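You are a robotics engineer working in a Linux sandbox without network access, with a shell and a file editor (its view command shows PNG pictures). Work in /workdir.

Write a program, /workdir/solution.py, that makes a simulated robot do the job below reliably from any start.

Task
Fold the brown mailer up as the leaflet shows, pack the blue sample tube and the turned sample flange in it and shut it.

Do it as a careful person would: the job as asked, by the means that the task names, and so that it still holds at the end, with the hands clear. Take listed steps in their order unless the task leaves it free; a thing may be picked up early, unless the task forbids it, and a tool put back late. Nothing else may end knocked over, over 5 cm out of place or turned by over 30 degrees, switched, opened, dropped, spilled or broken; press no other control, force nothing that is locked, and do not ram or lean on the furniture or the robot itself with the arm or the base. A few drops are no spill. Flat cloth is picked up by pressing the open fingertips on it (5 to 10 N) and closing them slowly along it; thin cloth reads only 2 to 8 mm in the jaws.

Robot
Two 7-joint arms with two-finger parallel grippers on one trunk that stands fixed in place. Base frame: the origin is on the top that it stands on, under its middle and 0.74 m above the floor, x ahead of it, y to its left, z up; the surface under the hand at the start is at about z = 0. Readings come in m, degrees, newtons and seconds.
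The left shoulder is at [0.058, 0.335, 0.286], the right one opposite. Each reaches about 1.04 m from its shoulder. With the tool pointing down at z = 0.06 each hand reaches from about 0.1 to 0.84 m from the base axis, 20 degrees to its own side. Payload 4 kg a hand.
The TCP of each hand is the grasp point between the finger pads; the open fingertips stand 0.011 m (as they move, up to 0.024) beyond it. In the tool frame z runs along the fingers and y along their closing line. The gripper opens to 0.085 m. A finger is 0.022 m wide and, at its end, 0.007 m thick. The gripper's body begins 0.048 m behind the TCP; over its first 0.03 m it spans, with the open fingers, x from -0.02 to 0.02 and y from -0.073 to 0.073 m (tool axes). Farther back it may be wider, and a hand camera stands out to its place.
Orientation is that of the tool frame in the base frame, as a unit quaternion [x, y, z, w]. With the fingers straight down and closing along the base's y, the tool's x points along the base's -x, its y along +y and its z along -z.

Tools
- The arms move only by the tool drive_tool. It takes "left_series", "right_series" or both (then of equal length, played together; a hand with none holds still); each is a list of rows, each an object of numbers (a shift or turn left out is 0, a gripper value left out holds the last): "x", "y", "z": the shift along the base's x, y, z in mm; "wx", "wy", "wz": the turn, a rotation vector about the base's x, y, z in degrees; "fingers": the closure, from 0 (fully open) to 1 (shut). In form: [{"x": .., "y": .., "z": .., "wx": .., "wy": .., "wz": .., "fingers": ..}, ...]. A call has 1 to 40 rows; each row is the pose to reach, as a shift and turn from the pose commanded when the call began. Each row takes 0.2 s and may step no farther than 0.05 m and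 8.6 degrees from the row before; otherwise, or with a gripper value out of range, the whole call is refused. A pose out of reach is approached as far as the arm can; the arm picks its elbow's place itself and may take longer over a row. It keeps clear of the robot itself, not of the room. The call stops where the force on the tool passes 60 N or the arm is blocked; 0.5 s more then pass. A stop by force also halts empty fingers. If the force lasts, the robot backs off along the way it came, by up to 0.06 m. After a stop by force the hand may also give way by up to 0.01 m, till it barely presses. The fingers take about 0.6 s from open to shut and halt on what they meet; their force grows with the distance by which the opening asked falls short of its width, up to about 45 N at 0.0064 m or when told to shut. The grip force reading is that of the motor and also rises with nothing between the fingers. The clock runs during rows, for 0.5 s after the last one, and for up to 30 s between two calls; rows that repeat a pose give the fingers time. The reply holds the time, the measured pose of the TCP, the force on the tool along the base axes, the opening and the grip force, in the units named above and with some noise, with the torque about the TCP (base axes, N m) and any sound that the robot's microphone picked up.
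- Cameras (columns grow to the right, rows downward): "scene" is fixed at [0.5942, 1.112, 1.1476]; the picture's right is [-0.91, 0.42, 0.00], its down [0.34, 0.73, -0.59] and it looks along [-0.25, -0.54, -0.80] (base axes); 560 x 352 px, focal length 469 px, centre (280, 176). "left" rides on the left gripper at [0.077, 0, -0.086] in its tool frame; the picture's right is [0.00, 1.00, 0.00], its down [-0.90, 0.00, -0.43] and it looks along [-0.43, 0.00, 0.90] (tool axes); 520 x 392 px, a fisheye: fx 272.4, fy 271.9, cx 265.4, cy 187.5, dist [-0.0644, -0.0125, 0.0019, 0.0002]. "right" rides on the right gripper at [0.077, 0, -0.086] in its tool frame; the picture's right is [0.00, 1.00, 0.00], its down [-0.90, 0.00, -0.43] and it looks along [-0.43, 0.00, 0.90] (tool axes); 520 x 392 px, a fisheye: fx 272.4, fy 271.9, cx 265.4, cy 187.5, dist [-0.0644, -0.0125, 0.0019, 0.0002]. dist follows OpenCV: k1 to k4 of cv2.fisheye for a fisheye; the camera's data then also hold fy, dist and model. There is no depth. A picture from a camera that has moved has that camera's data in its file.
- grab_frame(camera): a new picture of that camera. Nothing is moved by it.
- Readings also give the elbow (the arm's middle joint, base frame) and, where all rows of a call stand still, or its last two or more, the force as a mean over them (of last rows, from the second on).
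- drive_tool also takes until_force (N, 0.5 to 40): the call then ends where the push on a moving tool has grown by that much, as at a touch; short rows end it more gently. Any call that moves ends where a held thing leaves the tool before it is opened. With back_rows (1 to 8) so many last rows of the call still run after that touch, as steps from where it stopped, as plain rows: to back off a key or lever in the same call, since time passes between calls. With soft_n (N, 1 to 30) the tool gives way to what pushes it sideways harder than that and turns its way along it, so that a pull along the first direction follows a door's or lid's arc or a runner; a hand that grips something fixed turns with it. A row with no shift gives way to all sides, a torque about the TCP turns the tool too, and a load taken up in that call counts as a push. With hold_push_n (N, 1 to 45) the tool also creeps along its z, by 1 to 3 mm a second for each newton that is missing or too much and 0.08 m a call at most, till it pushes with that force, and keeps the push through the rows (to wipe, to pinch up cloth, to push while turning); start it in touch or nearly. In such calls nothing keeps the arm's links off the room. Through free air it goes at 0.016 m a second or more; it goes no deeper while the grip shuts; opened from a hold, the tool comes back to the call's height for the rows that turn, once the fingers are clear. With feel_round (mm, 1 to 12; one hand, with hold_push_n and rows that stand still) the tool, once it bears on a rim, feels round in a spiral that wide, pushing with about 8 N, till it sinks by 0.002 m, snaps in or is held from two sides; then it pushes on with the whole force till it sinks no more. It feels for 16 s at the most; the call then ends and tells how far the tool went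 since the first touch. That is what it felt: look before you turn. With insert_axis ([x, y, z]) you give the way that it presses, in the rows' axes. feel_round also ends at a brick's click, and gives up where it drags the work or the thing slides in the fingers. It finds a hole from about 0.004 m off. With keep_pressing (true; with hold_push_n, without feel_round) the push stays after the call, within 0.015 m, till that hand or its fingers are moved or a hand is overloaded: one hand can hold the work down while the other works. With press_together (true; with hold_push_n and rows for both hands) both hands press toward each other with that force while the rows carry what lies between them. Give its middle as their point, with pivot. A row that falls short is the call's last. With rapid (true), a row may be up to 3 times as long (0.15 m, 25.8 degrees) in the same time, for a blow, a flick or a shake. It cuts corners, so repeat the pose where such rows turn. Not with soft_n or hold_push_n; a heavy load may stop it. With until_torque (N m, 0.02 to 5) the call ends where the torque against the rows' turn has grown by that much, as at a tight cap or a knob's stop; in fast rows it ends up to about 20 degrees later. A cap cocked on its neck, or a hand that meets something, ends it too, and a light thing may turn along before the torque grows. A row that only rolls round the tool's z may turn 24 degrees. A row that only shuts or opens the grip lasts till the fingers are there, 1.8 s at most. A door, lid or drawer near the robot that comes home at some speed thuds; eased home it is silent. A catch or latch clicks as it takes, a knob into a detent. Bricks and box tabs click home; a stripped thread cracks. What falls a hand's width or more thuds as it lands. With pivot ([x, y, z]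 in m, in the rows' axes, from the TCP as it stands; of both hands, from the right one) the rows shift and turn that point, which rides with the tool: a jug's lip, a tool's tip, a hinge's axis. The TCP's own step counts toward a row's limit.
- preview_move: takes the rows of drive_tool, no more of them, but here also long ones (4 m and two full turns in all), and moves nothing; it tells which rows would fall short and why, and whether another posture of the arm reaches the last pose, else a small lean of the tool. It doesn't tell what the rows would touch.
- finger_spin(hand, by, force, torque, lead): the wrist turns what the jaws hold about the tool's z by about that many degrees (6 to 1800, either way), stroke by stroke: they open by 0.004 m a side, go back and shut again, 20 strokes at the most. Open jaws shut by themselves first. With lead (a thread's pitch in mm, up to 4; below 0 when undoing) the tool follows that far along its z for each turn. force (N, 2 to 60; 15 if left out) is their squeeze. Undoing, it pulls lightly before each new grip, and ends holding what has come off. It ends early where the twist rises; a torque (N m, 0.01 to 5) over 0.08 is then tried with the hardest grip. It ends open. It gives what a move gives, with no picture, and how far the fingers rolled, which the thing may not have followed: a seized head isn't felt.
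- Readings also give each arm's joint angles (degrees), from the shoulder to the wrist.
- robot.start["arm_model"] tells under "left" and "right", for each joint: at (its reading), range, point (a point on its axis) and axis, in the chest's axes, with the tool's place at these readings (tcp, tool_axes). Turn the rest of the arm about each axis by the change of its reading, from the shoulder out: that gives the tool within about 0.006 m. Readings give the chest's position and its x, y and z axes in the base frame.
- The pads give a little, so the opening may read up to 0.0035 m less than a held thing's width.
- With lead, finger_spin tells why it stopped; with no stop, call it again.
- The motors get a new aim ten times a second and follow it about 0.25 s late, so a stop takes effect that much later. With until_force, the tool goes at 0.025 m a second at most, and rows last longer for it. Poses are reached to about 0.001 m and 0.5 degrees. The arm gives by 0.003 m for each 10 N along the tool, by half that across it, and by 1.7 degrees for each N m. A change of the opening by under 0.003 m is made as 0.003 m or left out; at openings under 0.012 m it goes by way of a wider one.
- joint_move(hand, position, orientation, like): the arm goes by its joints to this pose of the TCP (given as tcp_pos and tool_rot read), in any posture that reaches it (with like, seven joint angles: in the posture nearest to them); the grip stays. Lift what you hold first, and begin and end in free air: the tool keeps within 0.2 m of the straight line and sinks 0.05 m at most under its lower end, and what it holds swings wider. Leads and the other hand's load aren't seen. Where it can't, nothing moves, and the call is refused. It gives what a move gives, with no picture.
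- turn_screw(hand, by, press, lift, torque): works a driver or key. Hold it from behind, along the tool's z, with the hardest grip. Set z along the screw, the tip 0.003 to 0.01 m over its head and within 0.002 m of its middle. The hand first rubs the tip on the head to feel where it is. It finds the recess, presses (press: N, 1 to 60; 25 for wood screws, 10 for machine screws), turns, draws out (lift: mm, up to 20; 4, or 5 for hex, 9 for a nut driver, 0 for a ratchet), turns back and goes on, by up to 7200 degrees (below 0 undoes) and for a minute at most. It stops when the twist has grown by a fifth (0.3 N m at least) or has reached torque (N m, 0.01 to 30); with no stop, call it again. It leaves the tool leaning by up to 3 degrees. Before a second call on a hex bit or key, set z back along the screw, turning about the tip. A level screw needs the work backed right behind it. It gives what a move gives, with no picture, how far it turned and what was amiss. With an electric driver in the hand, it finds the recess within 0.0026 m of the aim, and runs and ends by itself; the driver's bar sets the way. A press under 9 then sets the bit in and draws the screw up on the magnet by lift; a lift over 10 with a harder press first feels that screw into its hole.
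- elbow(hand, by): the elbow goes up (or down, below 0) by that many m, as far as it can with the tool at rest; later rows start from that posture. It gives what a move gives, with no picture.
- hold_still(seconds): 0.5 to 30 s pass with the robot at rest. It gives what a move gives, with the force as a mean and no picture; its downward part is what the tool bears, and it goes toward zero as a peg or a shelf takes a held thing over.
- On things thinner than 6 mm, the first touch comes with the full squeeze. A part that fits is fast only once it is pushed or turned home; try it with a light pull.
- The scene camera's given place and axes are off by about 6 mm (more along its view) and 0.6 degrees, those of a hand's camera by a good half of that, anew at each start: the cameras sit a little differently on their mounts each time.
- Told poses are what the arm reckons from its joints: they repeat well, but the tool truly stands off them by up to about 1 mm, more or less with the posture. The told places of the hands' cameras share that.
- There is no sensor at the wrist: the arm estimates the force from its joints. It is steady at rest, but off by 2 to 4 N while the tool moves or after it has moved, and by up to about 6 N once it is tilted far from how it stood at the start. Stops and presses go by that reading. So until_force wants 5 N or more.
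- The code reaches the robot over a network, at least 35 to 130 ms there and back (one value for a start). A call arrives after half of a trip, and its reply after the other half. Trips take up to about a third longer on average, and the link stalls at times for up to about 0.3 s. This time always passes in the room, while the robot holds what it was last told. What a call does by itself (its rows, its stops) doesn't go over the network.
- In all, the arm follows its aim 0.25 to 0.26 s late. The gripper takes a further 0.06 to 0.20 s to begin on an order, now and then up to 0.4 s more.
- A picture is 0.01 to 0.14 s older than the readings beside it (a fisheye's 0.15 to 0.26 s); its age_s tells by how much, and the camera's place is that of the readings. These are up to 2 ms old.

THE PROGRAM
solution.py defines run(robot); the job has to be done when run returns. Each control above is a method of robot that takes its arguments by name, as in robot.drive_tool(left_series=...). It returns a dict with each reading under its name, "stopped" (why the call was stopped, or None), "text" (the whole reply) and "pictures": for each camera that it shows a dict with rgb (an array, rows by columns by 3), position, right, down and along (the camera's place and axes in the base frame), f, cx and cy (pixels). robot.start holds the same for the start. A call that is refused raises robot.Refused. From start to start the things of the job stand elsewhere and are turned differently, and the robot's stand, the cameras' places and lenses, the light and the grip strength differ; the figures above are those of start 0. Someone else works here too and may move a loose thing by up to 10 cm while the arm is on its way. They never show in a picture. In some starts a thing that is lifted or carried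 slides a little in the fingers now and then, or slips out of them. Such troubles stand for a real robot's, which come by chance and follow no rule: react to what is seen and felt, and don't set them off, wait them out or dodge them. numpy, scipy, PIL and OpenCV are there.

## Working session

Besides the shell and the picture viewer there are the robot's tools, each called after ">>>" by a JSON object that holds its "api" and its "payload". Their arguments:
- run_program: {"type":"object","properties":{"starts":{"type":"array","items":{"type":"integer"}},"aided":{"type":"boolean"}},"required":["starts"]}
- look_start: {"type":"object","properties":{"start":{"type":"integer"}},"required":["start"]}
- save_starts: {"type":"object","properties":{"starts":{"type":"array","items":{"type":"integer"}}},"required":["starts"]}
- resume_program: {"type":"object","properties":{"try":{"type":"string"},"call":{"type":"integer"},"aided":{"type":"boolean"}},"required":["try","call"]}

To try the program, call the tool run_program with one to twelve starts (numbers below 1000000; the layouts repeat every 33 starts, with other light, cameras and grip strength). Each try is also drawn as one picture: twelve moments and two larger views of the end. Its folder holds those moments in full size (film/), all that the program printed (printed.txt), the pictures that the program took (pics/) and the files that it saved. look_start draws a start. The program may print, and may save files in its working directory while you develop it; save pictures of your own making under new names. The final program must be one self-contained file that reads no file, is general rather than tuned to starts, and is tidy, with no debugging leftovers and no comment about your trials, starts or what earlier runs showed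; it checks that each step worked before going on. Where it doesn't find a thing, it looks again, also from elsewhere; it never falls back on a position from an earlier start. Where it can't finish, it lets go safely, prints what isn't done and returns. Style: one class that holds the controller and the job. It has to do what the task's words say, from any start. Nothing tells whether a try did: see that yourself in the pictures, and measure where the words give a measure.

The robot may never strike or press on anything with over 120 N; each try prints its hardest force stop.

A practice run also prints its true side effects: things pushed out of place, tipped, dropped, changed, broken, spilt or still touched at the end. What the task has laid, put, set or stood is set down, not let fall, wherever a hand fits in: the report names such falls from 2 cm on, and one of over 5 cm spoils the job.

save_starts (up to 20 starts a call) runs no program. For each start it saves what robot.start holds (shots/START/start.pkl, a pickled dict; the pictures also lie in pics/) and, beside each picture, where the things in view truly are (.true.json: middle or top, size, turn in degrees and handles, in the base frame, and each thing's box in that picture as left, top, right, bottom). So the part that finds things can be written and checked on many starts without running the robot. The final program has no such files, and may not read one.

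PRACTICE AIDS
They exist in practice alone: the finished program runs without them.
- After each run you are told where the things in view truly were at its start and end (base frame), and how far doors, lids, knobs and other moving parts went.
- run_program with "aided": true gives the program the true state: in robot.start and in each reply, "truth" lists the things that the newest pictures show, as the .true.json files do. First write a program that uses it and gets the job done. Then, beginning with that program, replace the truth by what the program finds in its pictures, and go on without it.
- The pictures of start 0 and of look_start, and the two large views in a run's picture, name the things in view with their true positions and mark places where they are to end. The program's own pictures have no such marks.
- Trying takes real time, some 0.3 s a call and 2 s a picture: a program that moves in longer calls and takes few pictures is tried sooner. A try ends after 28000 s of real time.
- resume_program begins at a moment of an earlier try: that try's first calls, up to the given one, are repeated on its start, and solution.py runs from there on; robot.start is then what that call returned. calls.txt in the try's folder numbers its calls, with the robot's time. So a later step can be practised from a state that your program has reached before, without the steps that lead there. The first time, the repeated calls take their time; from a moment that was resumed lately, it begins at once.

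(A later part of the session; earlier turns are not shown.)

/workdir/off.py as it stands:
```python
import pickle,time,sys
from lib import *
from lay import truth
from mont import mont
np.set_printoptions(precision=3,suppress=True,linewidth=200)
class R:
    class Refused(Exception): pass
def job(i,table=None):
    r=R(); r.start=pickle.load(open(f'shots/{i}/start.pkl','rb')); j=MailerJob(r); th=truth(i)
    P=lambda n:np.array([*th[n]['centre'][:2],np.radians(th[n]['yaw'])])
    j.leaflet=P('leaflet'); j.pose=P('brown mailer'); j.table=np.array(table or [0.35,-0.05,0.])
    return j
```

```bash
cd /workdir; cat src/f_items.py src/j_job.py src/z_run.py; cat dev.py xr.py xw.py
```

```text
    # ---- The things to pack

    @staticmethod
    def item_grip(name, lean):
        """The key, in a thing's own frame, at which the fingers hold it across its middle."""
        rot = attitude((1, 0), (lean, 0))
        return Key(np.array([-0.18 * lean, 0, 2 + 11 * abs(rot[2, 0])]), rot, ITEM_WIDTHS[name], 10)

    def grip_slack(self, hand, name, key, poses, spare):
        """Slack for holding a thing at many poses, with the fingers some mm wider than it.

        A thing may lie close to the trunk, so the safety margin round the arm may be used up for it.
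        """
        position, rot = tool_pose(poses, key)
        positions = position + np.array([0.0, 0.07])[:, None, None] * UP
        rots = np.array([rot, rot])
        slack = self.reach(hand, positions, rots, key.gap + spare)[1]
        return np.minimum(self.joints(hand, positions, rots)[1], np.maximum(slack, 0.0075 + slack / 4)).min(0)

    def open_slack(self, name, key, poses, spare):
        """Clearance of the open hand at a thing from the standing card and from the other thing."""
        position, rot = tool_pose(poses, key)
        centres, radii = hand_balls(key.gap + spare)
        balls = position[:, None] + centres @ np.swapaxes(rot, -1, -2)
        return (self.near_distance(name, balls) - radii).min(-1) + 0.008

    def near_distance(self, name, points):
        """Distance of points from the standing card and from the thing that is not the named one."""
        cloud = np.vstack([placed(self.pose, card_points(self.shape, 6)), 9 * UP])
        others = {other: pose for other, pose in self.items.items() if other != name}
        return np.minimum(cKDTree(cloud[cloud[:, 2] > 0.008]).query(points)[0], self.item_distance(points, others))

    def best_transfer(self, name, targets, costs):
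        """(hand, key, pose as gripped, target) for taking a thing to one of some poses, or None."""
        turns = np.arange(0, 360, 180 if name == "tube" else 10)
        starts = self.items[name] + np.outer(np.radians(turns), UP)
        best = (np.inf, None)
        for lean in (0, 12, -12, 25, -25, 40, -40, 50, -50):
            key = self.item_grip(name, lean)
            room = self.open_slack(name, key, starts, SPARE)
            target_room = self.open_slack(name, key, targets, 8)
            for hand in HANDS:
                first = self.risk(np.minimum(self.grip_slack(hand, name, key, starts, SPARE), 2 * room + 0.008))
                last = self.risk(np.minimum(self.grip_slack(hand, name, key, targets, 8), 2 * target_room)) + costs
                cost = first.min() + last.min() + 0.5 * abs(lean)
                if cost < best[0]:
                    best = (cost, (hand, key, starts[first.argmin()], targets[last.argmin()]))
        return best[1]

    def transfer(self, name, hand, key, start, target):
        """Pick a thing up and set it down at a pose."""
        spare = key._replace(gap=key.gap + SPARE)
        self.approach(hand, [raised(spare, 70), spare], start[None], start)
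        if self.has_moved(name, start, self.grab(hand)):
            self.refind(name, start)
            raise Failed(f"the {name} is not where it was")
        self.travel(hand, *tool_pose(start, raised(spare, 35)), spare.gap)
        position, rot = tool_pose(start, key)
        if not self.move(hand, *tool_pose(start, raised(spare, 4)), until_force=GUARD):
            raise Failed(f"the {hand} hand lands on something")
        self.drive({hand: [(*tool_pose(start, spare), spare.gap, 0.01), (position, rot, key.gap + 4, 0.006)]})
        self.move(hand, gap=key.gap - 8)
        half, radius = ITEM_SIZES[name]
        body = np.outer(np.linspace(-half, half, 5), [1, 0, 0]) + 0.01 * UP
        self.load = hand, (placed(start, body) - position) @ rot, np.full(5, radius)
        del self.items[name]
        try:
            self.move(hand, position + 0.012 * UP, pace=0.006)
            self.check_load(hand, name)
            self.move(hand, position + self.headroom(start) / 1000 * UP, pace=0.02)
            self.set_down(hand, name, key, target)
        except Failed:
            if not self.attempt_return(hand, name, key, start):
                self.load, self.items[name] = None, np.r_[self.aim[hand][0][:2], start[2]]
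                self.back_off()
                self.refind(name, self.items[name])
            raise

    def attempt_return(self, hand, name, key, pose):
        """Put a thing that is still in the fingers back where it was; False if it is not."""
        try:
            self.check_load(hand, name)
            self.set_down(hand, name, key, pose)
            return True
        except Failed:
            return False

    def check_load(self, hand, name):
        if abs(self.opening(hand) - ITEM_WIDTHS[name] + 1) > 5:
            raise Failed(f"the {name} is not in the fingers")

    def in_mailer(self, pose):
        return (np.abs(local(self.pose, pose * [1, 1, 0])[:2]) < [0.09, 0.055]).all()

    def headroom(self, pose):
        """How many mm a thing is lifted over a pose before it is carried."""
        return 85 if self.in_mailer(pose) else 30

    def set_down(self, hand, name, key, target):
        position, rot = tool_pose(target, key)
        position = position + self.in_mailer(target) * CARD / 1000 * UP
        self.approach(hand, [raised(key._replace(gap=self.gap[hand]), self.headroom(target)), key], target[None], target)
        self.check_load(hand, name)
        self.move(hand, position + 0.012 * UP, pace=0.015)
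        self.check_load(hand, name)
        self.move(hand, position - 0.0015 * UP, pace=0.004)
        self.items[name], self.load = target, None
        self.move(hand, gap=key.gap + 8)
        self.move(hand, self.aim[hand][0] + 0.09 * UP, pace=0.02)
        self.move(hand, gap=OPEN)
        self.refind(name, target)

    def free_spots(self, name, swept):
        """Poses on the table where a thing can wait, and the cost of each: less away from the mailer's way."""
        spots = self.grid.reshape(*GRID, 3)[:, :, ::3].reshape(-1, 3)
        middles = spots * [1, 1, 0]
        others = {other: pose for other, pose in self.items.items() if other != name}
        reach = sum(ITEM_SIZES[name])
        room = np.minimum.reduce([self.table_margin(middles), self.room_distance(middles) - 0.02,
                                  self.trunk_distance(middles) - 0.03, self.item_distance(middles, others) - 0.03]) - reach
        nearness = np.full(len(spots), np.inf)
        for poses, footprint in [(self.pose[None], self.footprint([self.shape]))] + swept:
            cloud = np.vstack(placed(poses, np.pad(footprint.data[::3], ((0, 0), (0, 1)))))
            distance = cKDTree(cloud).query(middles, distance_upper_bound=0.2)[0] - reach
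            room = np.minimum(room, distance - 0.01) if nearness[0] == np.inf else room
            nearness = np.minimum(nearness, np.minimum(distance, 0.2))
        good = (room > 0.03) & (nearness > min(0.04, nearness[room > 0.03].max(initial=0) - 0.01))
        costs = (60 * np.linalg.norm(spots[:, :2] - self.items[name][:2], axis=1)
                 + 400 * np.maximum(0.12 - nearness, 0) + 400 * np.maximum(0.08 - room, 0))
        return spots[good], costs[good]

    def put_aside(self, name, swept):
        """Set a thing down on a free spot of the table that the mailer will not come near."""
        choice = self.best_transfer(name, *self.free_spots(name, swept))
        if choice is None:
            raise Failed(f"no hand can take the {name} out of the way")
        self.transfer(name, *choice)

    def put_in(self, name):
        """Lay the tube aslant in one half of the mailer, or the flange beside it. A thing that no hand
        can take there is first laid where the other hand reaches it."""
        if name == "tube":
            places = np.array([(0.028 * side, 0, np.radians(slant + flip))
                               for side in (1, -1) for slant in (35, -35) for flip in (0, 180)])
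        else:
            places = lattice((0.032, 0.024, 0), (0.004, 0.004, 1))
            places = np.vstack([places + np.pi / 2 * UP, places - np.pi / 2 * UP])
        targets = composed(self.pose, places)
        half, radius = ITEM_SIZES[name]
        room = self.near_distance(name, placed(targets, np.outer([-half, 0, half], [1, 0, 0]) + 0.01 * UP)).min(-1) - radius
        choice = self.best_transfer(name, targets, self.risk(3 * room + 0.003))
        if choice is None:
            spots, costs = self.free_spots(name, [])
            choice = self.best_transfer(name, spots, costs + 400 * np.linalg.norm(spots[:, :2] - self.pose[:2], axis=1))
        if choice is None:
            raise Failed(f"no hand can take the {name} to the mailer")
        self.transfer(name, *choice)
    # ---- The job

    def fold_makers(self):
        """For each fold, in the leaflet's order: a function from the mailer's shape to the fold."""
        wall = self.wall_grips((-40, -65))
        return [self.front_fold, self.handle_fold, self.back_fold,
                *(partial(self.ear_fold, side=side, sign=sign) for sign in (-1, 1) for side in (1, -1)),
                partial(self.side_fold, side=-1, holds=self.holds([(45, -5), (62, -5)], 45)),
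                partial(self.lock_fold, side=-1),
                partial(self.side_fold, side=1, holds=wall), partial(self.lock_fold, side=1, holds=wall),
                partial(self.wing_fold, side=1), partial(self.wing_fold, side=-1), self.tuck_fold, self.lid_fold]

    def make_fold(self, index, maker):
        """Do a fold, again if need be, till its tabs have clicked and the cameras show that it holds."""
        self.clicks = 0
        for attempt in range(5):
            fold = maker(self.shape)
            self.attempt(self.perform, fold, *self.bring(index, fold))
            self.locate(fold.least)
            if all(self.shape[name] > least for name, least in fold.least.items()) and (self.clicks >= fold.tabs or attempt > 1):
                return
            print(f"The {fold.name} is not folded yet.")
        raise Failed(f"the {fold.name} does not stay folded")

    def pack(self, name):
        """Put a thing into the mailer, again if need be, till it has been set down there."""
        for attempt in range(8):
            done = self.attempt(self.put_in, name)
            self.locate()
            if self.in_mailer(self.items[name]) and (done or attempt > 2):
                return
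        raise Failed(f"the {name} cannot be put into the mailer")

    def work(self):
        makers, folds = self.fold_makers(), []
        for maker in makers:
            folds.append(maker(folds[-1].shapes[-1] if folds else self.shape))
        self.undone = [fold.name for fold in folds[:-1]] + list(ITEM_SIZES) + [folds[-1].name]
        self.survey()
        self.chart(folds)
        for index, maker in enumerate(makers[:-1]):
            self.make_fold(index, maker)
            self.undone.pop(0)
        self.bring(len(folds) - 1, self.lid_fold(self.shape))
        for name in ITEM_SIZES:
            self.pack(name)
            self.undone.pop(0)
        self.items = {}
        self.make_fold(len(folds) - 1, self.lid_fold)

    def run(self):
        try:
            self.work()
            print("The mailer is folded, packed and shut.")
        except Failed as trouble:
            print(f"Giving up: {trouble}. Not done: {', '.join(self.undone)}.")
            self.back_off()
def run(robot):
    MailerJob(robot).run()
import pickle, time
np.set_printoptions(precision=3,suppress=True,linewidth=200)
SHORT={'front wall':'front','back wall':'back','lid':'lid','tuck flap':'tuck','left front ear':'front ear-','right front ear':'front ear+','left back ear':'back ear-','right back ear':'back ear+','left outer wall':'outer-','left wall top':'top-','left inner wall':'inner-','right outer wall':'outer+','right wall top':'top+','right inner wall':'inner+','left lid wing':'wing-','right lid wing':'wing+'}
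ABBR=lambda k:''.join(w[0] for w in k.rstrip('+-').split())+(k[-1] if k[-1] in '+-' else '') if k not in('tuck','lid') else k
L=lambda v:','.join(str(int(x)) for x in np.round(v))
class Dev(MailerJob):
    def __init__(s,robot,table=(0.35,-0.05,0.)):
        if 'arm_model' not in robot.start:
            robot.start['arm_model']=ARM_MODEL
        if 'pictures' not in robot.start or not all(h in robot.start['pictures'] for h in HANDS):
            robot.start['pictures']={h:robot.grab_frame(camera=h)['pictures'][h] for h in HANDS}
        super().__init__(robot); s.th={}; s.note(robot.start); s.table=np.array(table); s.ncall=0; s.trace=False; s.said=[]
        for h in HANDS: s.gap[h]=min(OPEN,max(0,s.opening(h)))
    def note(s,rep):
        for t in rep.get('truth') or []: s.th[t['name']]=t
    def call(s,control,**kw):
        r=super().call(control,**kw); s.note(r); s.ncall+=1
        with open('log.txt','a') as f:
            f.write(f"{s.ncall} {control} t{r['clock']} {[ (k,len(v)) for k,v in kw.items() if k.endswith('series')]} stop={r['stopped']}\n")
            for h in HANDS:
                if (h+'_series' in kw or h==s.holder) and 'brown mailer' in s.th:
                    P=s.tpose('brown mailer'); p,R=s.measured(h); B=spin(P[2])
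                    f.write(f"    {h[0]} tip {L(local(P,p+R[:,2]*tip_reach(max(0,s.opening(h)))/1000)*1000)} z{L(R[:,2]@B*100)} F{L(s.force(h)@B)} op{s.opening(h):.1f} ff{r[h+'_finger_force']:.0f} q{L(r[h+'_joint angles'])}\n")
            if 'brown mailer' in s.th: f.write('    '+s.state()+'\n')
        extra=[l for l in r['text'].splitlines() if any(w in l.lower() for w in('click','thud','sound','crack','stopped')) and 'stops so far' not in l and 'held thing left' not in l]
        if extra: s.log('   !!',' | '.join(extra)[:160])
        return r
    def tpose(s,n): t=s.th[n]; return np.array([*t['centre'][:2],np.radians(t['yaw'])])
    def angles(s): return {v:s.th['brown mailer '+k]['now'] for k,v in SHORT.items() if 'brown mailer '+k in s.th}
    def sync(s):
        s.pose=s.tpose('brown mailer')
        if 'leaflet' in s.th: s.leaflet=s.tpose('leaflet')
    def state(s):
        m=s.th['brown mailer']
        return f"[{m['centre'][0]:.3f} {m['centre'][1]:.3f} {m['centre'][2]:.3f} {m['yaw']} t{m.get('tilt')}] "+' '.join(f"{ABBR(k)}={v:.0f}" for k,v in s.angles().items() if abs(v)>=2 or k[:3] in('out','top','inn') and s.trace)
    def tip(s,h):
        p,R=s.measured(h); return local(s.tpose('brown mailer'),p+R[:,2]*tip_reach(max(0,s.opening(h)))/1000)*1000
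    def say(s,h,txt=''):
        now=s.state().split(); new=[w for w in now if w not in s.said]; s.said=now
        s.log('     ',txt,L(s.tip(h)),'op%.0f/%.0f'%(s.opening(h),s.reading[h+'_finger_force']),'F',L(s.force(h)@spin(s.pose[2])),'H%.0f'%s.force(OTHER[h])[2],' '.join(new))
    def snap(s,cam='scene'):
        r=s.robot.grab_frame(camera=cam); s.note(r); s.ncall+=1; return r['pictures'][cam]
ARM_MODEL={'left': {'at': [7.13, 23.69, -30.42, 92.24, 12.74, 67.53, 139.65], 'range': [[-175.0, 175.0], [-126.0, 126.0], [-175.0, 175.0], [2.0, 145.0], [-175.0, 175.0], [-117.0, 117.0], [-175.0, 175.0]], 'point': [[0.06, 0.33, -0.1283], [0.0607, 0.3353, 0.0], [0.1453, 0.3312, 0.1927], [0.2256, 0.3156, 0.3866], [0.3688, 0.1859, 0.3083], [0.4434, 0.1224, 0.2678], [0.4433, 0.1223, 0.1004]], 'axis': [[0.0, 0.0, -1.0], [0.1241, 0.9923, 0.0], [0.3987, -0.0499, 0.9157], [0.5671, 0.7981, -0.2034], [0.7046, -0.598, -0.382], [0.6472, 0.7623, 0.0003], [0.0004, 0.0001, -1.0]], 'slides': [False, False, False, False, False, False, False], 'tcp': [0.4434, 0.1223, -0.0417], 'tool_axes': [[-1.0, -0.0004, -0.0004], [-0.0004, 1.0, 0.0001], [0.0004, 0.0001, -1.0]]}, 'right': {'at': [121.11, -31.62, 74.22, 100.91, 30.32, 88.72, 129.78], 'range': [[-175.0, 175.0], [-126.0, 126.0], [-175.0, 175.0], [2.0, 145.0], [-175.0, 175.0], [-117.0, 117.0], [-175.0, 175.0]], 'point': [[0.06, -0.33, -0.1283], [0.0646, -0.3272, 0.0], [0.1271, -0.4184, 0.1792], [0.1799, -0.5092, 0.3616], [0.3091, -0.3456, 0.3604], [0.3768, -0.2641, 0.3581], [0.3768, -0.2639, 0.1907]], 'axis': [[0.0, 0.0, 1.0], [-0.8561, -0.5167, 0.0], [-0.2709, 0.4488, -0.8516], [-0.6563, 0.5611, 0.5045], [-0.6402, -0.7679, 0.0212], [-0.7681, 0.6403, -0.0003], [-0.001, -0.0007, 1.0]], 'slides': [False, False, False, False, False, False, False], 'tcp':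 [0.377, -0.2638, 0.0486], 'tool_axes': [[-1.0, 0.0006, -0.001], [0.0006, 1.0, 0.0007], [0.001, 0.0007, -1.0]]}}
def _setup(s,i,holding=None):
    s.table=np.array(TABLES[i%33]); s.clutter=np.maximum(np.linalg.norm(TABLE_CELLS-[0.19,0.56,0],axis=-1)-0.04,0)
    s.leaflet=np.array(LEAFLETS[i%33]); s.snap('scene'); s.items={k:s.tpose(n) for k,n in NAMES.items() if n in s.th}
    s.sync(); s.shape.update(s.angles())
Dev.setup=_setup
TABLES=[[0.384, 0.224, -0.775], [0.347, -0.153, 0.003], [0.355, 0.032, -0.012], [0.343, -0.255, 0.017], [0.338, 0.147, -0.014], [0.377, 0.157, -0.768], [0.432, 0.217, -0.79], [0.352, 0.185, -0.024], [0.443, 0.211, -0.775], [0.428, 0.195, -0.785], [0.427, 0.218, -0.773], [0.305, 0.095, 0.017], [0.411, 0.207, -0.797], [0.29, 0.185, 0.0], [0.372, 0.174, -0.789], [0.352, -0.155, 0.002], [0.348, -0.056, -0.002], [0.361, 0.05, 0.0], [0.342, 0.145, -0.799], [0.365, 0.131, -0.778], [0.357, -0.06, -0.002], [0.354, 0.238, -0.001], [0.347, 0.203, -0.795], [0.305, 0.288, -0.003], [0.349, 0.159, -0.008], [0.369, 0.257, -0.856], [0.35, 0.045, -0.001], [0.43, 0.207, -0.774], [0.351, 0.141, -0.779], [0.338, 0.17, 0.0], [0.37, 0.219, -0.792], [0.355, 0.2, -0.78], [0.425, 0.201, -0.785]]
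LEAFLETS=[[0.466, 0.038, -2.478], [0.565, -0.238, -1.71], [0.585, 0.046, -1.571], [0.544, -0.367, -1.553], [0.519, 0.226, -1.414], [0.455, 0.012, -2.513], [0.573, 0.048, -2.478], [0.557, 0.105, -1.745], [0.522, 0.038, -2.548], [0.474, 0.02, -2.601], [0.638, 0.164, -2.094], [0.481, 0.181, -1.466], [0.603, 0.093, -2.269], [0.528, 0.255, -1.588], [0.554, 0.056, -2.531], [0.544, -0.269, -1.658], [0.524, -0.037, -1.518], [0.554, -0.062, -1.763], [0.531, 0.041, -2.391], [0.42, -0.088, -2.321], [0.579, -0.062, -1.518], [0.569, 0.25, -1.571], [0.471, 0.03, -2.234], [0.485, 0.178, -1.484], [0.569, 0.15, -1.571], [0.52, 0.047, -2.356], [0.581, 0.068, -1.553], [0.593, 0.103, -2.234], [0.585, 0.055, -2.391], [0.583, 0.262, -1.518], [0.634, 0.189, -2.409], [0.495, 0.041, -2.304], [0.595, 0.081, -2.217]]
def _locate(s,creases=()):
    s.tag='locate %d '%s.ncall+','.join(creases); old=s.pose.copy(); n0=s.nview
    try: MailerJob.locate(s,creases)
    finally:
        s.tag=None; F=s.fitted
        if 'brown mailer' in s.th:
            P=s.tpose('brown mailer'); T=s.angles(); D=lambda d:L(np.r_[d[:2]@spin(old[2])[:2,:2]*1000,np.degrees(wrap(d[2]))])
            bad=' '.join(f"{ABBR(k)}={s.shape[k]:.0f}/{T[k]:.0f}" for k in T if abs(s.shape[k]-T[k])>(4 if k in('front','back','lid') else 12))
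            s.log('  at',D(P-old),s.changes(),'| err',D(s.pose-P),bad,f"sh{F.share:.2f} v{n0+1}-{s.nview}")
        else: s.log('  at',s.pose,' '.join(f"{ABBR(k)}={v:.0f}" for k,v in s.shape.items() if v),f"sh{F.share:.2f} v{n0+1}-{s.nview}")
Dev.locate=_locate
def _fit(s,*a): s.fitted=MailerJob.fit(s,*a); return s.fitted
Dev.fit=_fit; Dev.nview=0
def _log(s,*a):
    with open('steps.txt','a') as f: print(s.ncall,f"t{s.reading['clock']:.0f}",*a,file=f)
Dev.log=_log
def _changes(s):
    a=s.angles(); old=s.__dict__.setdefault('told',{}); new={k:v for k,v in a.items() if abs(v-old.get(k,0))>=4}; old.update(new)
    return ' '.join(f"{ABBR(k)}={v:.0f}" for k,v in new.items())
Dev.changes=_changes
def _glance(s,hand):
    s.tag='glance'
    try: MailerJob.glance(s,hand)
    finally: s.tag=None
Dev.glance=_glance
def _stroke(s,hand,keys):
    if not s.trace or len(keys)<3 or 'brown mailer' not in s.th: return MailerJob.stroke(s,hand,keys)
    n=[0]
    def one(h,position=None,rot=None,gap=None,*a,**o):
        ok=MailerJob.move(s,h,position,rot,gap,*a,**o)
        if rot is not None:
            n[0]+=1; s.say(h,f"k{n[0]}{np.round(local(s.pose,position+rot[:,2]*tip_reach(gap)/1000)*1000).astype(int).tolist()}".replace(' ',''))
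        return ok
    s.move=one
    try: MailerJob.stroke(s,hand,keys)
    finally: del s.move
Dev.stroke=_stroke
NAMES={'tube':'blue sample tube','flange':'turned sample flange'}
def _refind(s,name,near,views=()):
    s.tag='refind '+name
    try: MailerJob.refind(s,name,near,views)
    finally: s.tag=None
    if NAMES[name] in s.th:
        d=s.items[name]-s.tpose(NAMES[name]); s.log('  refind',name,s.items[name],'err',L(np.r_[d[:2]*1000,np.degrees(wrap(2*d[2]))/2*(name=='tube')]))
    else: s.log('  refind',name,s.items[name])
Dev.refind=_refind
def _push(s,h,k,i,w,t): s.log('push' if i is not None else 'rub',h,L(k.tip),len(w),w[-1]); return MailerJob.push(s,h,k,i,w,t)
def _lead(s,w): s.log('lead',w[-1]); return MailerJob.lead(s,w)
def _transfer(s,n,h,k,a,t): s.log('transfer',n,h,L(k.rot[:,2]*100),a,t); return MailerJob.transfer(s,n,h,k,a,t)
def _perform(s,f,w,k,h):
    s.log(f.name.upper(),w,s.pose,'slack %.3f'%s.fold_slack(f,s.pose[None])[0][0],'k',L(k[0].tip),'hold',L(h.tip),L(h.rot[:,0]*100),L(h.rot[:,2]*100)); return MailerJob.perform(s,f,w,k,h)
Dev.push,Dev.lead,Dev.transfer,Dev.perform=_push,_lead,_transfer,_perform
def _attempt(s,action,*a):
    try: action(*a); return True
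    except Failed as e:
        s.log('TROUBLE',e,s.reading['stopped']); s.back_off(); return False
Dev.attempt=_attempt
def _view(s,camera,picture):
    n=s.__dict__['nview']=s.__dict__.get('nview',0)+1
    rec={'camera':camera,'picture':{**picture,'rgb':cv2.imencode('.png',picture['rgb'])[1]},'reading':{k:v for k,v in s.reading.items() if k not in('pictures','truth','text','arm_model')},'gap':dict(s.gap),'truth':dict(s.th),'tag':s.__dict__.get('tag'),'pose':s.pose,'shape':dict(s.shape),'call':s.ncall,'items':dict(s.items)}
    pickle.dump(rec,open(f'view{n:03d}.pkl','wb'))
    return MailerJob.view(s,camera,picture)
Dev.view=_view
def _grab(s,camera): return s.view(camera,s.snap(camera))
Dev.grab=_grab
import os,resource,traceback
def resume(robot,i,trace=True):
    j=Dev(robot); j.setup(i); j.trace=trace; return j
def one(j,fold):
    (slack,),(choice,)=j.fold_slack(fold,j.pose[None]); print(fold.name,'slack %.3f'%slack)
    j.attempt(j.perform,fold,*choice); j.snap(); j.sync(); j.shape.update(j.angles()); print(j.state())
def go(robot,i,first,last,trace=True):
    j=resume(robot,i,trace); makers=j.fold_makers(); folds=[]; flat=dict.fromkeys(FOLDED,0.)
    for m in makers: folds.append(m(folds[-1].shapes[-1] if folds else flat))
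    j.chart(folds)
    try:
        for n in range(first,min(last,14)): j.make_fold(n,makers[n])
        if last>14:
            j.bring(14,j.lid_fold(j.shape))
            for name in ITEM_SIZES: j.pack(name)
            j.items={}; j.make_fold(14,j.lid_fold)
    except Failed as e: j.log('GAVE UP',e)
    j.snap(); j.log('END',j.state())
def run(robot):
    j=Dev(robot); j.tag='survey'; j.trace=True; st=lambda:j.state() if 'brown mailer' in j.th else ''
    try: j.work(); j.log('DONE',st())
    except Failed as e: j.log('FAILED',e,st()); j.back_off()
    except Exception: j.log('CRASH',traceback.format_exc())
```

```bash
cd /workdir; cat src/g_see.py src/h_find.py src/i_fit.py
```

```text
    # ---- Pictures

    def robot_balls(self, hands=HANDS):
        """Spheres that cover arms, their columns and the mast."""
        posts = [(x, y, z, 0.058) for x, y, top in self.shoulder.values() for z in np.linspace(0.03, top + 0.03, 9)]
        posts += [(-0.015, 0, z, 0.035) for z in np.arange(0.1, 0.4, 0.03)] + [(0.005, 0, z, 0.06) for z in (0.03, 0.08)]
        arms = [self.present_balls(hand) for hand in hands]
        return (np.vstack([centres for centres, _ in arms] + [np.array(posts)[:, :3]]),
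                np.concatenate([radii + 0.006 for _, radii in arms] + [np.array(posts)[:, 3]]))

    def view(self, camera, picture):
        """A picture with maps of what its pixels look like: 1 for yes, -1 for no, 0 where the robot is in the way.

        Colours count relative to the table's dark mat, which takes out the camera's cast and gain.
        """
        view = self.remounted({**picture, "camera": camera, "told": told_place(picture)}, self.mounts)
        directions = rays(view, 4)
        seen = ~hidden(view["position"], directions @ view["axes"].T, *self.robot_balls()) & (directions[..., 2] > 0.5)
        seen = cv2.resize(seen.astype(np.float32), view["rgb"].shape[1::-1]) > 0.9
        colour = cv2.GaussianBlur(view["rgb"].astype(np.float32), (0, 0), 0.7) + 2
        warmth, light = np.log(colour[..., 0] / colour[..., 2]), np.log(colour.mean(-1))
        ahead = np.zeros_like(seen)
        pixels = project(view, lattice((0.3, 0.5, 0), (0.004, 0.004, 1)) + [0.3, 0.1, 0])
        ahead[tuple(np.clip(pixels[:, ::-1], 0, np.array(seen.shape) - 1).astype(int).T)] = True
        ahead &= seen
        dark = ahead & (light < np.percentile(light[ahead], 25) + 0.3)
        warmth -= self.casts.setdefault(camera, np.median(warmth[dark]))
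        neutral = seen & (np.abs(warmth) < 0.15)
        light -= np.percentile(light[neutral & ahead if (neutral & ahead).sum() > 300 else neutral], 35)
        mat = np.minimum((0.2 - np.abs(warmth)) / 0.06, (0.55 - np.abs(light + 0.1)) / 0.12)
        relief = cv2.morphologyEx(cv2.GaussianBlur(light, (0, 0), 0.9), cv2.MORPH_GRADIENT, np.ones((5, 5)))
        card = np.minimum((warmth - 0.34) / 0.08, (light + 0.9) / 0.2)
        maps = {"mat": mat, "plain": np.minimum(mat, (0.2 - relief) / 0.05), "card": card,
                "ground": np.maximum(mat, card), "blue": (-0.35 - warmth) / 0.15,
                "pale": np.minimum((light - 0.4) / 0.15, (0.3 - np.abs(warmth)) / 0.08)}
        return {**view, "seen": seen.astype(np.float32), "colour": np.moveaxis(colour, -1, 0),
                **{kind: np.clip(maps[kind], -1, 1) * seen for kind in maps}}

    @staticmethod
    def remounted(view, mounts):
        """The view with its camera shifted and turned in its own axes from where it is told to be."""
        (position, axes), mount = view["told"], mounts[view["camera"]]
        return {**view, "position": position + axes @ mount[:3] / 1000, "axes": axes @ turn(mount[3:6], 1)}

    def grab(self, camera):
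        return self.view(camera, self.robot.grab_frame(camera=camera)["pictures"][camera])

    def look(self, points, earlier=(), hands=HANDS):
        """A view from where a hand's camera shows some points best, and not as earlier views did.

        It comes in a list, which is empty if no camera can show them.
        """
        points = points[np.linspace(0, len(points) - 1, min(len(points), 70)).astype(int)]
        targets = [points.mean(0)] + list(points[self.random.choice(len(points), 5 * (np.ptp(points[:, :2], axis=0).max() > 0.7))])
        rots = np.array([attitude(heading(roll), lean * heading(side)) for roll in range(0, 360, 30)
                         for lean in (0, 20, 35) for side in range(0, 360, 45 if lean else 360)])
        options = {}
        for hand in hands:
            offset, axes = self.eye[hand]
            gaze = rots @ axes @ GAZE
            places = np.vstack([target - distance * gaze for target in targets for distance in (0.24, 0.32, 0.42, 0.52)])
            turned = np.resize(rots, (len(places), 3, 3))
            costs = self.travel_costs(hand, places - turned @ offset, turned)
            places, turned, costs = (part[np.isfinite(costs)] for part in (places, turned, costs))
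            sight = points - places[:, None]
            x, y, z = np.moveaxis(sight @ turned @ axes, -1, 0)
            shown = (np.abs(x) < z) & (y > -0.65 * z) & (y < 0.07 * z)
            for part in np.array_split(np.arange(len(places)), 1 + len(places) // 500):
                shown[part] &= ~hidden(places[part], unit(sight[part]), *self.robot_balls([OTHER[hand]]))
            gain = (shown / (0.3 + np.linalg.norm(sight, axis=-1))).mean(-1)
            for view in earlier:
                alike = np.einsum("nij,ij->n", turned @ axes, view["axes"]) / 3
                gain *= (1 - 0.6 * np.exp(8 * (turned @ axes @ GAZE @ (view["axes"] @ GAZE) - 1))) * (
                    1 - 0.3 * np.maximum(alike, 0) * (view["camera"] == hand))
            costs[gain < 0.02] = np.inf
            options[hand] = (places - turned @ offset, turned, 0.05 * costs - np.log(gain + 1e-3))
        for hand in sorted(options, key=lambda hand: options[hand][2].min(initial=np.inf)):
            if self.travel_to_best(hand, *options[hand], OPEN):
                return [self.grab(hand)]
        return []

    # ---- Finding things

    @staticmethod
    def evidence(views, kind, points):
        """How much points look like a kind of surface in the views that show them, from -1 to 1."""
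        total = count = 0.0
        for view in views:
            pixels = project(view, points)
            total, count = total + sampled(view[kind], pixels), count + sampled(view["seen"], pixels)
        return total / np.maximum(count, 1)

    def search(self, views, template, middle, spans, step, rounds=3):
        """The pose near a middle at which a template of (kind, points, weight) fits best, and its score."""
        size = max(np.linalg.norm(points[:, :2], axis=1).max() for _, points, _ in template)
        spans = np.array(spans, float)
        for _ in range(rounds):
            steps = np.array([step, step, step / size])
            poses = composed(np.array(middle, float), lattice(spans, steps))
            low, high = poses[:, :2].min(0) - size - step, poses[:, :2].max(0) + size + step
            scores = np.zeros(len(poses))
            for kind, points, weight in template:
                if len(poses) < 1000:
                    scores += weight * self.evidence(views, kind, placed(poses, points)).mean(-1)
                    continue
                levels, layer = np.unique(np.round(points[:, 2] / step), return_inverse=True)
                x, y, z = np.meshgrid(*map(np.arange, low, high, (step / 2, step / 2)), levels * step, indexing="ij")
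                field = self.evidence(views, kind, np.stack([x, y, z], axis=-1))
                for part in np.array_split(np.arange(len(poses)), 1 + len(poses) // 4000):
                    cells = ((placed(poses[part], points)[..., :2] - low) / (step / 2) + 0.5).astype(int)
                    scores[part] += weight * field[cells[..., 0], cells[..., 1], layer].mean(-1)
            middle, spans, step = poses[scores.argmax()], np.minimum(spans, 1.3 * steps), step / 2.5
        return middle, scores.max() / sum(abs(weight) for _, _, weight in template)

    def find_table(self, views):
        """The table's dark top stands out from the floor along its near edge and at its ends."""
        def edge(outset):
            points = box_rim(0.4 + outset, 0.7 + outset, 0, 0.04)
            return points[points[:, 0] < 0.1]
        template = [("mat", np.vstack([edge(-0.01), edge(-0.04)]), 1), ("mat", np.vstack([edge(0.01), edge(0.04)]), -1),
                    ("mat", lattice((0.3, 0.6, 0), (0.1, 0.1, 1)), 0.3)]
        return self.search(views, template, (0.35, 0.05, 0), (0.3, 0.5, np.radians(70)), 0.03, 4)

    def find_leaflet(self, views):
        """The leaflet leans on a stand on the far half of the table and has a pale margin."""
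        def on_sheet(grow):
            along, up, _ = box_rim(0.21 + grow, 0.1485 + grow, 0, 0.025).T
            return np.column_stack([along, 0.453 * (up + 0.1485) - 0.0965, np.maximum(0.891 * (up + 0.1485), 0)])
        beside = on_sheet(0.014)
        template = [("pale", on_sheet(-0.007), 1), ("pale", beside[beside[:, 2] < 0.12], -0.7)]
        return self.search(views, template, composed(self.table, np.array([0.2, 0, -np.pi / 2])),
                           (0.45, 0.16, np.radians(30)), 0.014)

    def find_mailer(self, views, near=None):
        """Search all the table for the flat blank, or the mailer in its present shape round a pose."""
        points = card_points(self.shape, 24)
        template = [("card", points, 1)]
        if near is not None:
            return self.search(views, template, near, (0.13, 0.13, np.radians(45)), 0.014)
        rim = card_points({}, 15, filled=False) * [1.1, 1.1, 1] - [0, 0.008, 0]
        rim = rim[cKDTree(card_points({}, 6)).query(rim)[0] > 0.01]
        return self.search(views, template + [("card", rim, -0.5)], self.table, (0.4, 0.66, np.pi), 0.025, 4)

    def find_item(self, views, name, near=None, span=0.13):
        """Search for the tube, blue with a white label, or the shiny flange with its dark bore."""
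        if name == "tube":
            ends = lattice((0.003, 0.006, 0), (0.003, 0.003, 1)) + [0.05, 0, 0.018]
            template = [("blue", np.vstack([ends, ends * [-1, 1, 1]]), 1),
                        ("pale", lattice((0.03, 0.003, 0), (0.005, 0.003, 1)) + 0.019 * UP, 0.7),
                        ("ground", box_rim(0.054, 0.008, 0.017, 0.005), -0.7), ("ground", box_rim(0.062, 0.018, 0.01, 0.008), 0.7)]
        else:
            template = [("pale", np.vstack([circle(0.0235, 0.012), circle(0.019, 0.012), circle(0.011, 0.018)]), 1),
                        ("pale", circle(0.006, 0.018), -0.3), ("pale", circle(0.028, 0.012), -0.5),
                        ("ground", circle(0.024, 0.012), -0.5), ("ground", np.vstack([circle(0.03, 0.012), circle(0.036, 0.012)]), 0.7)]
        turns = np.pi / 2 * (name == "tube")
        if near is None:
            return self.search(views, template, self.table, (0.39, 0.69, turns), 0.008)
        return self.search(views, template, near, (span, span, turns), 0.005)
    def survey(self):
        """Look at all of the table, calibrate the cameras on the blank and find everything."""
        views = [self.view(camera, picture) for camera, picture in self.robot.start["pictures"].items()]
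        self.table = self.find_table(views)[0]
        self.leaflet = self.find_leaflet(views)[0]
        for hand in HANDS:
            self.move(hand, np.maximum(self.aim[hand][0], [-9, -9, 0.33]))
            self.straighten(hand)
        cells = placed(self.table, lattice((0.3, 0.66, 0), (0.03, 0.03, 1)))
        cells = cells[(self.room_distance(cells) > 0.02) & (self.trunk_distance(cells) > 0.03)]
        for _ in range(5):
            unseen = cells[~self.shown(views, cells, 0.003)]
            if len(unseen) > 0.03 * len(cells):
                views += self.look(unseen)
        views.append(self.grab("scene"))
        self.table = self.find_table(views)[0]
        self.leaflet = self.find_leaflet(views)[0]
        self.pose, score = self.find_mailer(views)
        if score < 0.4:
            raise Failed("the mailer is not to be found")
        close = []
        for hand in HANDS * 3:
            close += self.look(placed(self.pose, card_points({}, 20, filled=False)), close, [hand])
        close.append(self.grab("scene"))
        self.pose = self.fit(close, self.find_mailer(close, self.pose)[0], self.shape, {}).pose
        views = [self.remounted(view, self.mounts) for view in views + close]
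        self.leaflet = self.find_leaflet(views)[0]
        for name in ITEM_SIZES:
            self.refind(name, self.find_item(views, name)[0])
        self.map_clutter(views)

    @staticmethod
    def shown(views, points, grain):
        """Which points some view shows with pixels no coarser than a length."""
        return np.any([(sampled(view["seen"], project(view, points)) > 0.9)
                       & (np.linalg.norm(points - view["position"], axis=-1) < grain * view["f"]) for view in views], axis=0)

    def map_clutter(self, views):
        """Keep away from wherever no view shows the bare mat, unless it is something known that is there."""
        points = placed(self.table, TABLE_CELLS)
        bare = np.max([sampled(view["plain"], project(view, points)) * self.shown([view], points, 0.0035)
                       for view in views], axis=0) > 0.2
        known = np.minimum.reduce([
            cKDTree(placed(self.pose, card_points({}, 8))).query(points)[0], self.item_distance(points),
            self.room_distance(points), self.trunk_distance(points) - 0.04, self.table_margin(points) - 0.01]) < 0.03
        blobs, _ = ndimage.label(ndimage.binary_closing(~bare & ~known))
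        taken = (blobs > 0) & (np.bincount(blobs.ravel())[blobs] > 3)
        if taken.any():
            self.clutter = ndimage.distance_transform_edt(~taken) / 100

    def refind(self, name, near, views=()):
        """Measure a thing that should be near a pose from close by; look further and further till it is found."""
        views = list(views)
        for span in (0.03, 0.03, 0.13, 0.13, None, None, None, None):
            if views:
                pose, score = self.find_item(views, name, near if span else None, span)
                near = pose if score > 0.4 else near
                if score > 0.5 and self.shown(views, pose[None] * [1, 1, 0], 0.0017)[0]:
                    self.items[name] = pose
                    return
            around = placed(near, lattice((span or 0.3, span or 0.3, 0), [(span or 0.3) / 4] * 3))
            views += self.look(around[self.table_margin(around) > -0.03], views)
        raise Failed(f"the {name} is not to be found")

    def has_moved(self, name, pose, view):
        """Whether a view fails to show a thing to pack where it is thought to be."""
        found, score = self.find_item([view], name, pose, 0.03)
        error = found - pose
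        error[2] = wrap(2 * error[2]) / 2 * (name == "tube")
        return score < 0.3 or np.linalg.norm(error * [1, 1, 0.05]) > 0.011

    def glance(self, hand):
        """Make sure, with a hand's camera, that the mailer has not been moved."""
        views = [self.grab(hand)]
        pose, _, score = self.align(views, self.pose, self.shape)
        if (np.linalg.norm((pose - self.pose) * [1, 1, 0.15]) > 0.012
                and score - self.likeness(views, self.pose, self.shape) > 2000):
            raise Failed("the mailer is not where it was")

    def measure(self, views, pose, shapes):
        """Fit the mailer near a pose to some views. It may have any of some shapes, most likely the first."""
        worked = [name for name in FOLDED if np.ptp([shape[name] for shape in shapes]) > 8]
        pose, shape, _ = max((self.align(views, pose, shape) for shape in shapes),
                             key=lambda found: found[2] + 150 * (found[1] == shapes[0]))
        pose, shape, _ = self.align(views, pose, shape, worked)
        return self.fit(views, pose, shape, {name: 15 if name in worked else 3 for name in FOLDED
                                             if name in worked or shape[name]})

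    def locate(self, creases=()):
        """Measure the mailer's pose and shape, with a close look at some creases. Where the model does not
        fit the views, search round about and look again."""
        shapes, views, self.other_shapes = [self.shape, *self.other_shapes], [], []
        for least in (0.8, 0.75, 0.65, 0.5):
            for _ in range(1 if views else 2):
                views += self.look(placed(self.pose, card_points(shapes[0], 20, filled=False)), views)
            if creases:
                frames = panel_frames(shapes[0])
                views += self.look(placed(self.pose, np.vstack([
                    panel_points(name, 15, False) @ frames[name][0].T + frames[name][1] for name in creases]) / 1000), views)
            views.append(self.grab("scene"))
            found = self.measure(views, self.pose, shapes)
            if found.share < least:
                other = self.measure(views, self.find_mailer(views, self.pose)[0], shapes)
                found = max(found, other, key=lambda fit: fit.share)
            if found.share > 0.5:
                self.pose, self.shape = found.pose, found.shape
                if found.share >= least and found.doubt < 3:
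                    return
        raise Failed("the mailer cannot be made out")
    # ---- Measuring the mailer

    @staticmethod
    def rims(pose, shape):
        """World points round all panels, on the card's two faces."""
        frames = panel_frames(shape)
        return placed(pose, np.concatenate(
            [RIMS[name] @ frames[name][0].T + frames[name][1] for name in PANELS], axis=1) / 1000)

    @staticmethod
    def cover(view, pixels, scale=1):
        """The part of a picture that panels cover whose rims lie at some pixels."""
        mask = np.zeros(np.multiply(view["seen"].shape, scale), np.uint8)
        corners = np.round(((pixels + 0.5) * scale - 0.5) * 16).astype(np.int32)
        for rim in np.split(corners, RIM_ENDS[:-1], axis=1):
            for face in (*rim, rim.sum(0) // 2):
                cv2.fillPoly(mask, [face], 1, shift=4)
        return mask

    def contour(self, view, rims, reach):
        """Match the outline of the model with the edge of the card in a view, within some pixels.

        Returns the (face, index) of the rim points, their normals, where along those the edge is, and
        how many points were tried.
        """
        pixels = project(view, rims)
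        middle = pixels.mean(0)
        normals = unit((middle[RIM_NEXT] - middle[RIM_LAST]) @ [[0, 1], [-1, 0]] + 1e-9)
        mask = self.cover(view, pixels, 3)
        found = []
        for normal in (normals, -normals):
            face = ((pixels[1] - pixels[0]) * normal).sum(-1) > 0
            outer = pixels[face.astype(int), np.arange(len(face))]
            line = outer[:, None] + np.array([-1.0, 0.8, 2.0, 3.5])[:, None] * normal[:, None]
            good = (((sampled(mask, line * 3 + 1) > 0) == [True, False, False, False]).all(-1)
                    & (sampled(view["seen"], line) > 0.9).all(-1) & RIM_SMOOTH)
            found.append((face[good].astype(int), np.flatnonzero(good), normal[good], outer[good]))
        face, index, normal, outer = map(np.concatenate, zip(*found))
        steps = np.arange(-reach - 3, reach + 3.1, 0.5)
        line = outer[:, None] + steps[:, None] * normal[:, None]
        card = sampled(view["card"], line)
        change = np.linalg.norm([np.gradient(sampled(layer, line), axis=1) for layer in view["colour"]], axis=0)
        fits = np.minimum(card[:, :-12], -card[:, 12:]) > 0.2
        peak = (fits * change[:, 6:-6] * np.exp(-(steps[6:-6] / reach) ** 2)).argmax(-1) + 6
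        rows, window = np.arange(len(peak))[:, None], peak[:, None] + np.arange(-3, 4)
        offset = (change[rows, window] ** 2 * steps[window]).sum(-1) / ((change[rows, window] ** 2).sum(-1) + 1e-9)
        good = fits.any(-1)
        return (face[good], index[good]), normal[good], ((outer * normal).sum(-1) + offset)[good], len(good)

    def likeness(self, views, pose, shape):
        """How many pixels of card the model covers in some views, less those of other things."""
        rims = self.rims(pose, shape)
        return sum(float((view["card"] * self.cover(view, project(view, rims))).sum()) for view in views)

    def align(self, views, pose, shape, creases=()):
        """Shift the model and bend some creases, in ever smaller steps, as long as it covers the card better."""
        best = self.likeness(views, pose, shape)
        for size in (12, 6, 3):
            for _ in range(8):
                before = best
                for step in (size, -size):
                    for shift, bent in [(axis, None) for axis in np.diag([0.001, 0.001, 0.005])] + [(np.zeros(3), name) for name in creases]:
                        trial = composed(pose, step * shift), {**shape, **({bent: shape[bent] + 2 * step} if bent else {})}
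                        score = self.likeness(views, *trial)
                        if score > best + 12 * size:
                            best, (pose, shape) = score, trial
                if best == before:
                    break
        return pose, shape, best

    def fit(self, views, pose, shape, spreads):
        """Fit the mailer's pose and crease angles, each within its spread, to its outline in some views.

        The mounts of the cameras are fitted along, and each view may be off by a pixel or so of its own.
        """
        start = np.concatenate([pose * 1000, [shape[name] for name in spreads], *self.mounts.values(), np.zeros(2 * len(views))])
        cuts = np.cumsum([3, len(spreads), len(self.mount_spread)])
        prior = linalg.block_diag(np.diag(np.r_[50, 50, 200, list(spreads.values())] ** -2.0),
                                  np.linalg.inv(self.mount_spread), np.eye(2 * len(views)) / 0.6 ** 2)

        def unpack(values):
            place, angles, mounts, shifts = np.split(values, cuts)
            return (place / 1000, {**shape, **dict(zip(spreads, angles))},
                    dict(zip(self.mounts, mounts.reshape(3, -1))), shifts.reshape(-1, 2))

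        def misses(values):
            *state, mounts, shifts = unpack(values)
            rims = self.rims(*state)
            return np.concatenate([
                ((project(self.remounted(view, mounts), rims[index]) + shift) * normal).sum(-1) + mounts[view["camera"]][6] - edge
                for view, shift, (index, normal, edge, _) in zip(views, shifts, matches)])

        values = start.copy()
        for reach in (14, 10, 7, 5, 4, 3, 3):
            *state, mounts, _ = unpack(values)
            matches = [self.contour(self.remounted(view, mounts), self.rims(*state), reach) for view in views]
            miss = misses(values)
            slopes = np.column_stack([(misses(values + 0.1 * step) - miss) / 0.1 for step in np.eye(len(values))])
            step = np.zeros(len(values))
            for _ in range(4):
                weight = 0.5 / (1 + ((miss + slopes @ step) / (0.25 * reach)) ** 2)
                spread = np.linalg.inv(slopes.T * weight @ slopes + prior)
                step = spread @ (prior @ (start - values) - slopes.T @ (weight * miss))
            values += step
        pose, shape, mounts, _ = unpack(values)
        share = (np.abs(misses(values)) < 1.5).sum() / (1 + sum(match[3] for match in matches))
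        if share > 0.85:
            self.mounts, self.mount_spread = mounts, spread[cuts[1]:cuts[2], cuts[1]:cuts[2]]
        doubt = np.sqrt(np.diag(spread))
        return Fit(pose, shape, share, np.linalg.norm(doubt[:3] * [1, 1, 0.15]), dict(zip(spreads, doubt[3:])))
```

```bash
cd /workdir; grep -v '^[0-9]* t[0-9]*       k' runs/065_start23/steps.txt | cut -c1-220 | tail -32; cat t21.py; cat ev.py | head -60; cat rec.py
```

```text
147 t269 push right 204,-65,0 4 [0.125 0.192 0.977]
161 t293   at -3,1,-1  | err 0,0,1  sh0.80 v58-60
161 t293 rub right 0,45,3 5 [0.181 0.149 0.969]
177 t314   at 1,-16,0  | err -2,0,0  sh0.98 v62-64
177 t314 FRONT WALL left [0.194 0.14  0.973] slack 0.009 k 30,-142,30 hold 0,35,3 0,100,0 0,0,-100
213 t373   at 1,-2,0 f=88 fe-=-19 fe+=-19 | err -1,0,0  sh0.95 v67-70
213 t373 transfer flange left -21,0,-98 [ 0.108 -0.152  6.275] [0.308 0.502 0.   ]
231 t407   refind flange [0.309 0.502 0.   ] err 3,0,0
231 t407 lead [ 0.302 -0.308  0.   ]
246 t437   at 0,0,0  | err 2,0,0  sh0.90 v74-76
246 t437 HANDLE left [ 0.304 -0.308  0.004] slack 0.014 k 0,314,30 hold 0,166,3 97,0,-26 -26,0,-97
279 t492   at -2,0,0 tuck=36 | err 1,-1,0  sh0.92 v79-82
279 t492 BACK WALL left [ 0.303 -0.309  0.006] slack 0.011 k 0,282,69 hold 0,-25,3 0,-95,-31 0,31,-95
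342 t630   at 1,-1,0 f=82 b=74 lid=-24 tuck=0 be-=-14 be+=-14 | err 1,0,0  sh0.75 v85-94
342 t630 lead [ 0.333 -0.248 -0.873]
356 t655   at 1,-2,0 f=88 | err 0,0,0  sh0.84 v96-98
356 t655 FRONT EAR+ right [ 0.332 -0.25  -0.87 ] slack 0.030 k 161,-124,69 hold -30,-60,34 -97,1,-26 26,3,-97
366 t676 TROUBLE the mailer is not where it was None
379 t695   at 0,1,0  | err 1,-1,0  sh0.86 v101-104
379 t695 FRONT EAR+ right [ 0.332 -0.25  -0.866] slack 0.030 k 162,-124,69 hold -30,-60,34 -97,1,-26 26,3,-97
387 t712 TROUBLE the mailer is not where it was None
398 t728   at 0,1,1  | err 0,-1,0  sh0.87 v107-110
398 t728 FRONT EAR+ right [ 0.333 -0.251 -0.859] slack 0.030 k 161,-124,69 hold -30,-60,34 -97,1,-26 26,3,-97
407 t745 TROUBLE the mailer is not where it was None
419 t765   at -1,1,0  | err 2,0,0  sh0.85 v113-116
419 t765 FRONT EAR+ right [ 0.334 -0.25  -0.852] slack 0.030 k 161,-124,69 hold -30,-60,34 -97,1,-26 26,3,-97
427 t780 TROUBLE the mailer is not where it was None
438 t797   at -1,-1,0  | err 1,0,0  sh0.87 v119-122
438 t797 FRONT EAR+ right [ 0.333 -0.251 -0.848] slack 0.030 k 161,-124,69 hold -30,-60,34 -97,1,-26 26,3,-97
446 t812 TROUBLE the mailer is not where it was None
457 t829   at -1,0,1  | err 1,0,0  sh0.87 v125-128
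457 t829 FAILED the front ear+ does not stay folded [0.332 -0.250 0.002 -48.0 t0] f=88 b=72 lid=-24 fe-=-19 fe+=-19 be-=-14 be+=-14 o-=0 t-=-0 i-=-0 o+=0 t+=-0 i+=-0
from ev import *
rng=np.random.default_rng(0)
for s in sys.argv[1:]:
    r=load(f'runs/058_start{s}'); j=r.j; rows=[]
    for k,x in enumerate(r.recs):
        if x['tag']!='glance': continue
        V=[r.view(k)]; th=x['truth']; P=tpose(th,'brown mailer'); T={**x['shape']}; row=[]
        for d in (0.002,0.025,0.06):
            p0=P+np.r_[d*heading(rng.uniform(0,360)),0]
            pose,_,score=j.align(V,p0,T); row+=[np.linalg.norm((pose-p0)*[1,1,.15])*1000,score-j.likeness(V,p0,T)]
        rows.append(row)
    R=np.array(rows); print(s,len(R),'still: max shift %.0f'%R[:,0].max(),'gains',np.sort(R[:,1])[-3:].round(), '| 25mm: shift',np.sort(R[:,2])[:4].round(),'gain',np.sort(R[:,3])[:5].round(),'| 60mm: shift',np.sort(R[:,4])[:4].round(),'gain',np.sort(R[:,5])[:5].round())
from rec import *
import os
def load(folder):
    r=Rec(folder); j=r.j; f=folder+'/cal.pkl'
    V=r.views('survey'); close=V[-7:]; P=tpose(close[-1]['rec']['truth'],'brown mailer')
    F=j.fit(close,j.find_mailer(close,P)[0],j.shape,{}); r.cal=(F.pose-P)*[1000,1000,57.3],F.share
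    ev=[]
    for k,x in enumerate(r.recs):
        t=x['tag'] or ''
        if t.startswith('locate'):
            if not ev or ev[-1][0]!=t: ev.append((t,[]))
            ev[-1][1].append(k)
    r.events=ev; return r
def overlay(j,v,pose,shape,col=(0,255,0),im=None):
    im=bgr(v) if im is None else im
    px=project(v,j.rims(pose,shape)).mean(0)
    for p in np.split(px,RIM_ENDS[:-1]): cv2.polylines(im,[np.round(p*16).astype(np.int32)],True,col,1,cv2.LINE_AA,4)
    return im
def cardmap(v): return cv2.cvtColor(((v['card']+1)*127).astype(np.uint8),cv2.COLOR_GRAY2BGR)
if __name__=='__main__':
    for f in sys.argv[1:]: load(f)
from off import *
import glob,json
TAB=json.load(open('tables.json'))
class Rec:
    def __init__(s,folder):
        s.folder=folder; s.i=int(folder.split('start')[1].strip('/'))%33
        r=R(); r.start=pickle.load(open(f'shots/{s.i}/start.pkl','rb')); s.j=MailerJob(r)
        s.recs=[pickle.load(open(f,'rb')) for f in sorted(glob.glob(folder+'/view*.pkl'))]
        s.j.table=np.array(TAB[str(s.i)])
    def view(s,k):
        r=s.recs[k]; j=s.j; j.reading=r['reading']; j.gap=r['gap']
        v=j.view(r['camera'],{**r['picture'],'rgb':cv2.imdecode(r['picture']['rgb'],1)}); v['rec']=r; return v
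    def views(s,tag=None): return [s.view(k) for k,r in enumerate(s.recs) if tag is None or r['tag']==tag]
def tpose(th,n): t=th[n]; return np.array([*t['centre'][:2],np.radians(t['yaw'])])
SHORT={'front wall':'front','back wall':'back','lid':'lid','tuck flap':'tuck','left front ear':'front ear-','right front ear':'front ear+','left back ear':'back ear-','right back ear':'back ear+','left outer wall':'outer-','left wall top':'top-','left inner wall':'inner-','right outer wall':'outer+','right wall top':'top+','right inner wall':'inner+','left lid wing':'wing-','right lid wing':'wing+'}
def tshape(th): return {v:th['brown mailer '+k]['now'] for k,v in SHORT.items() if 'brown mailer '+k in th}
def bgr(v): return np.ascontiguousarray(v['rgb'][...,::-1])
```

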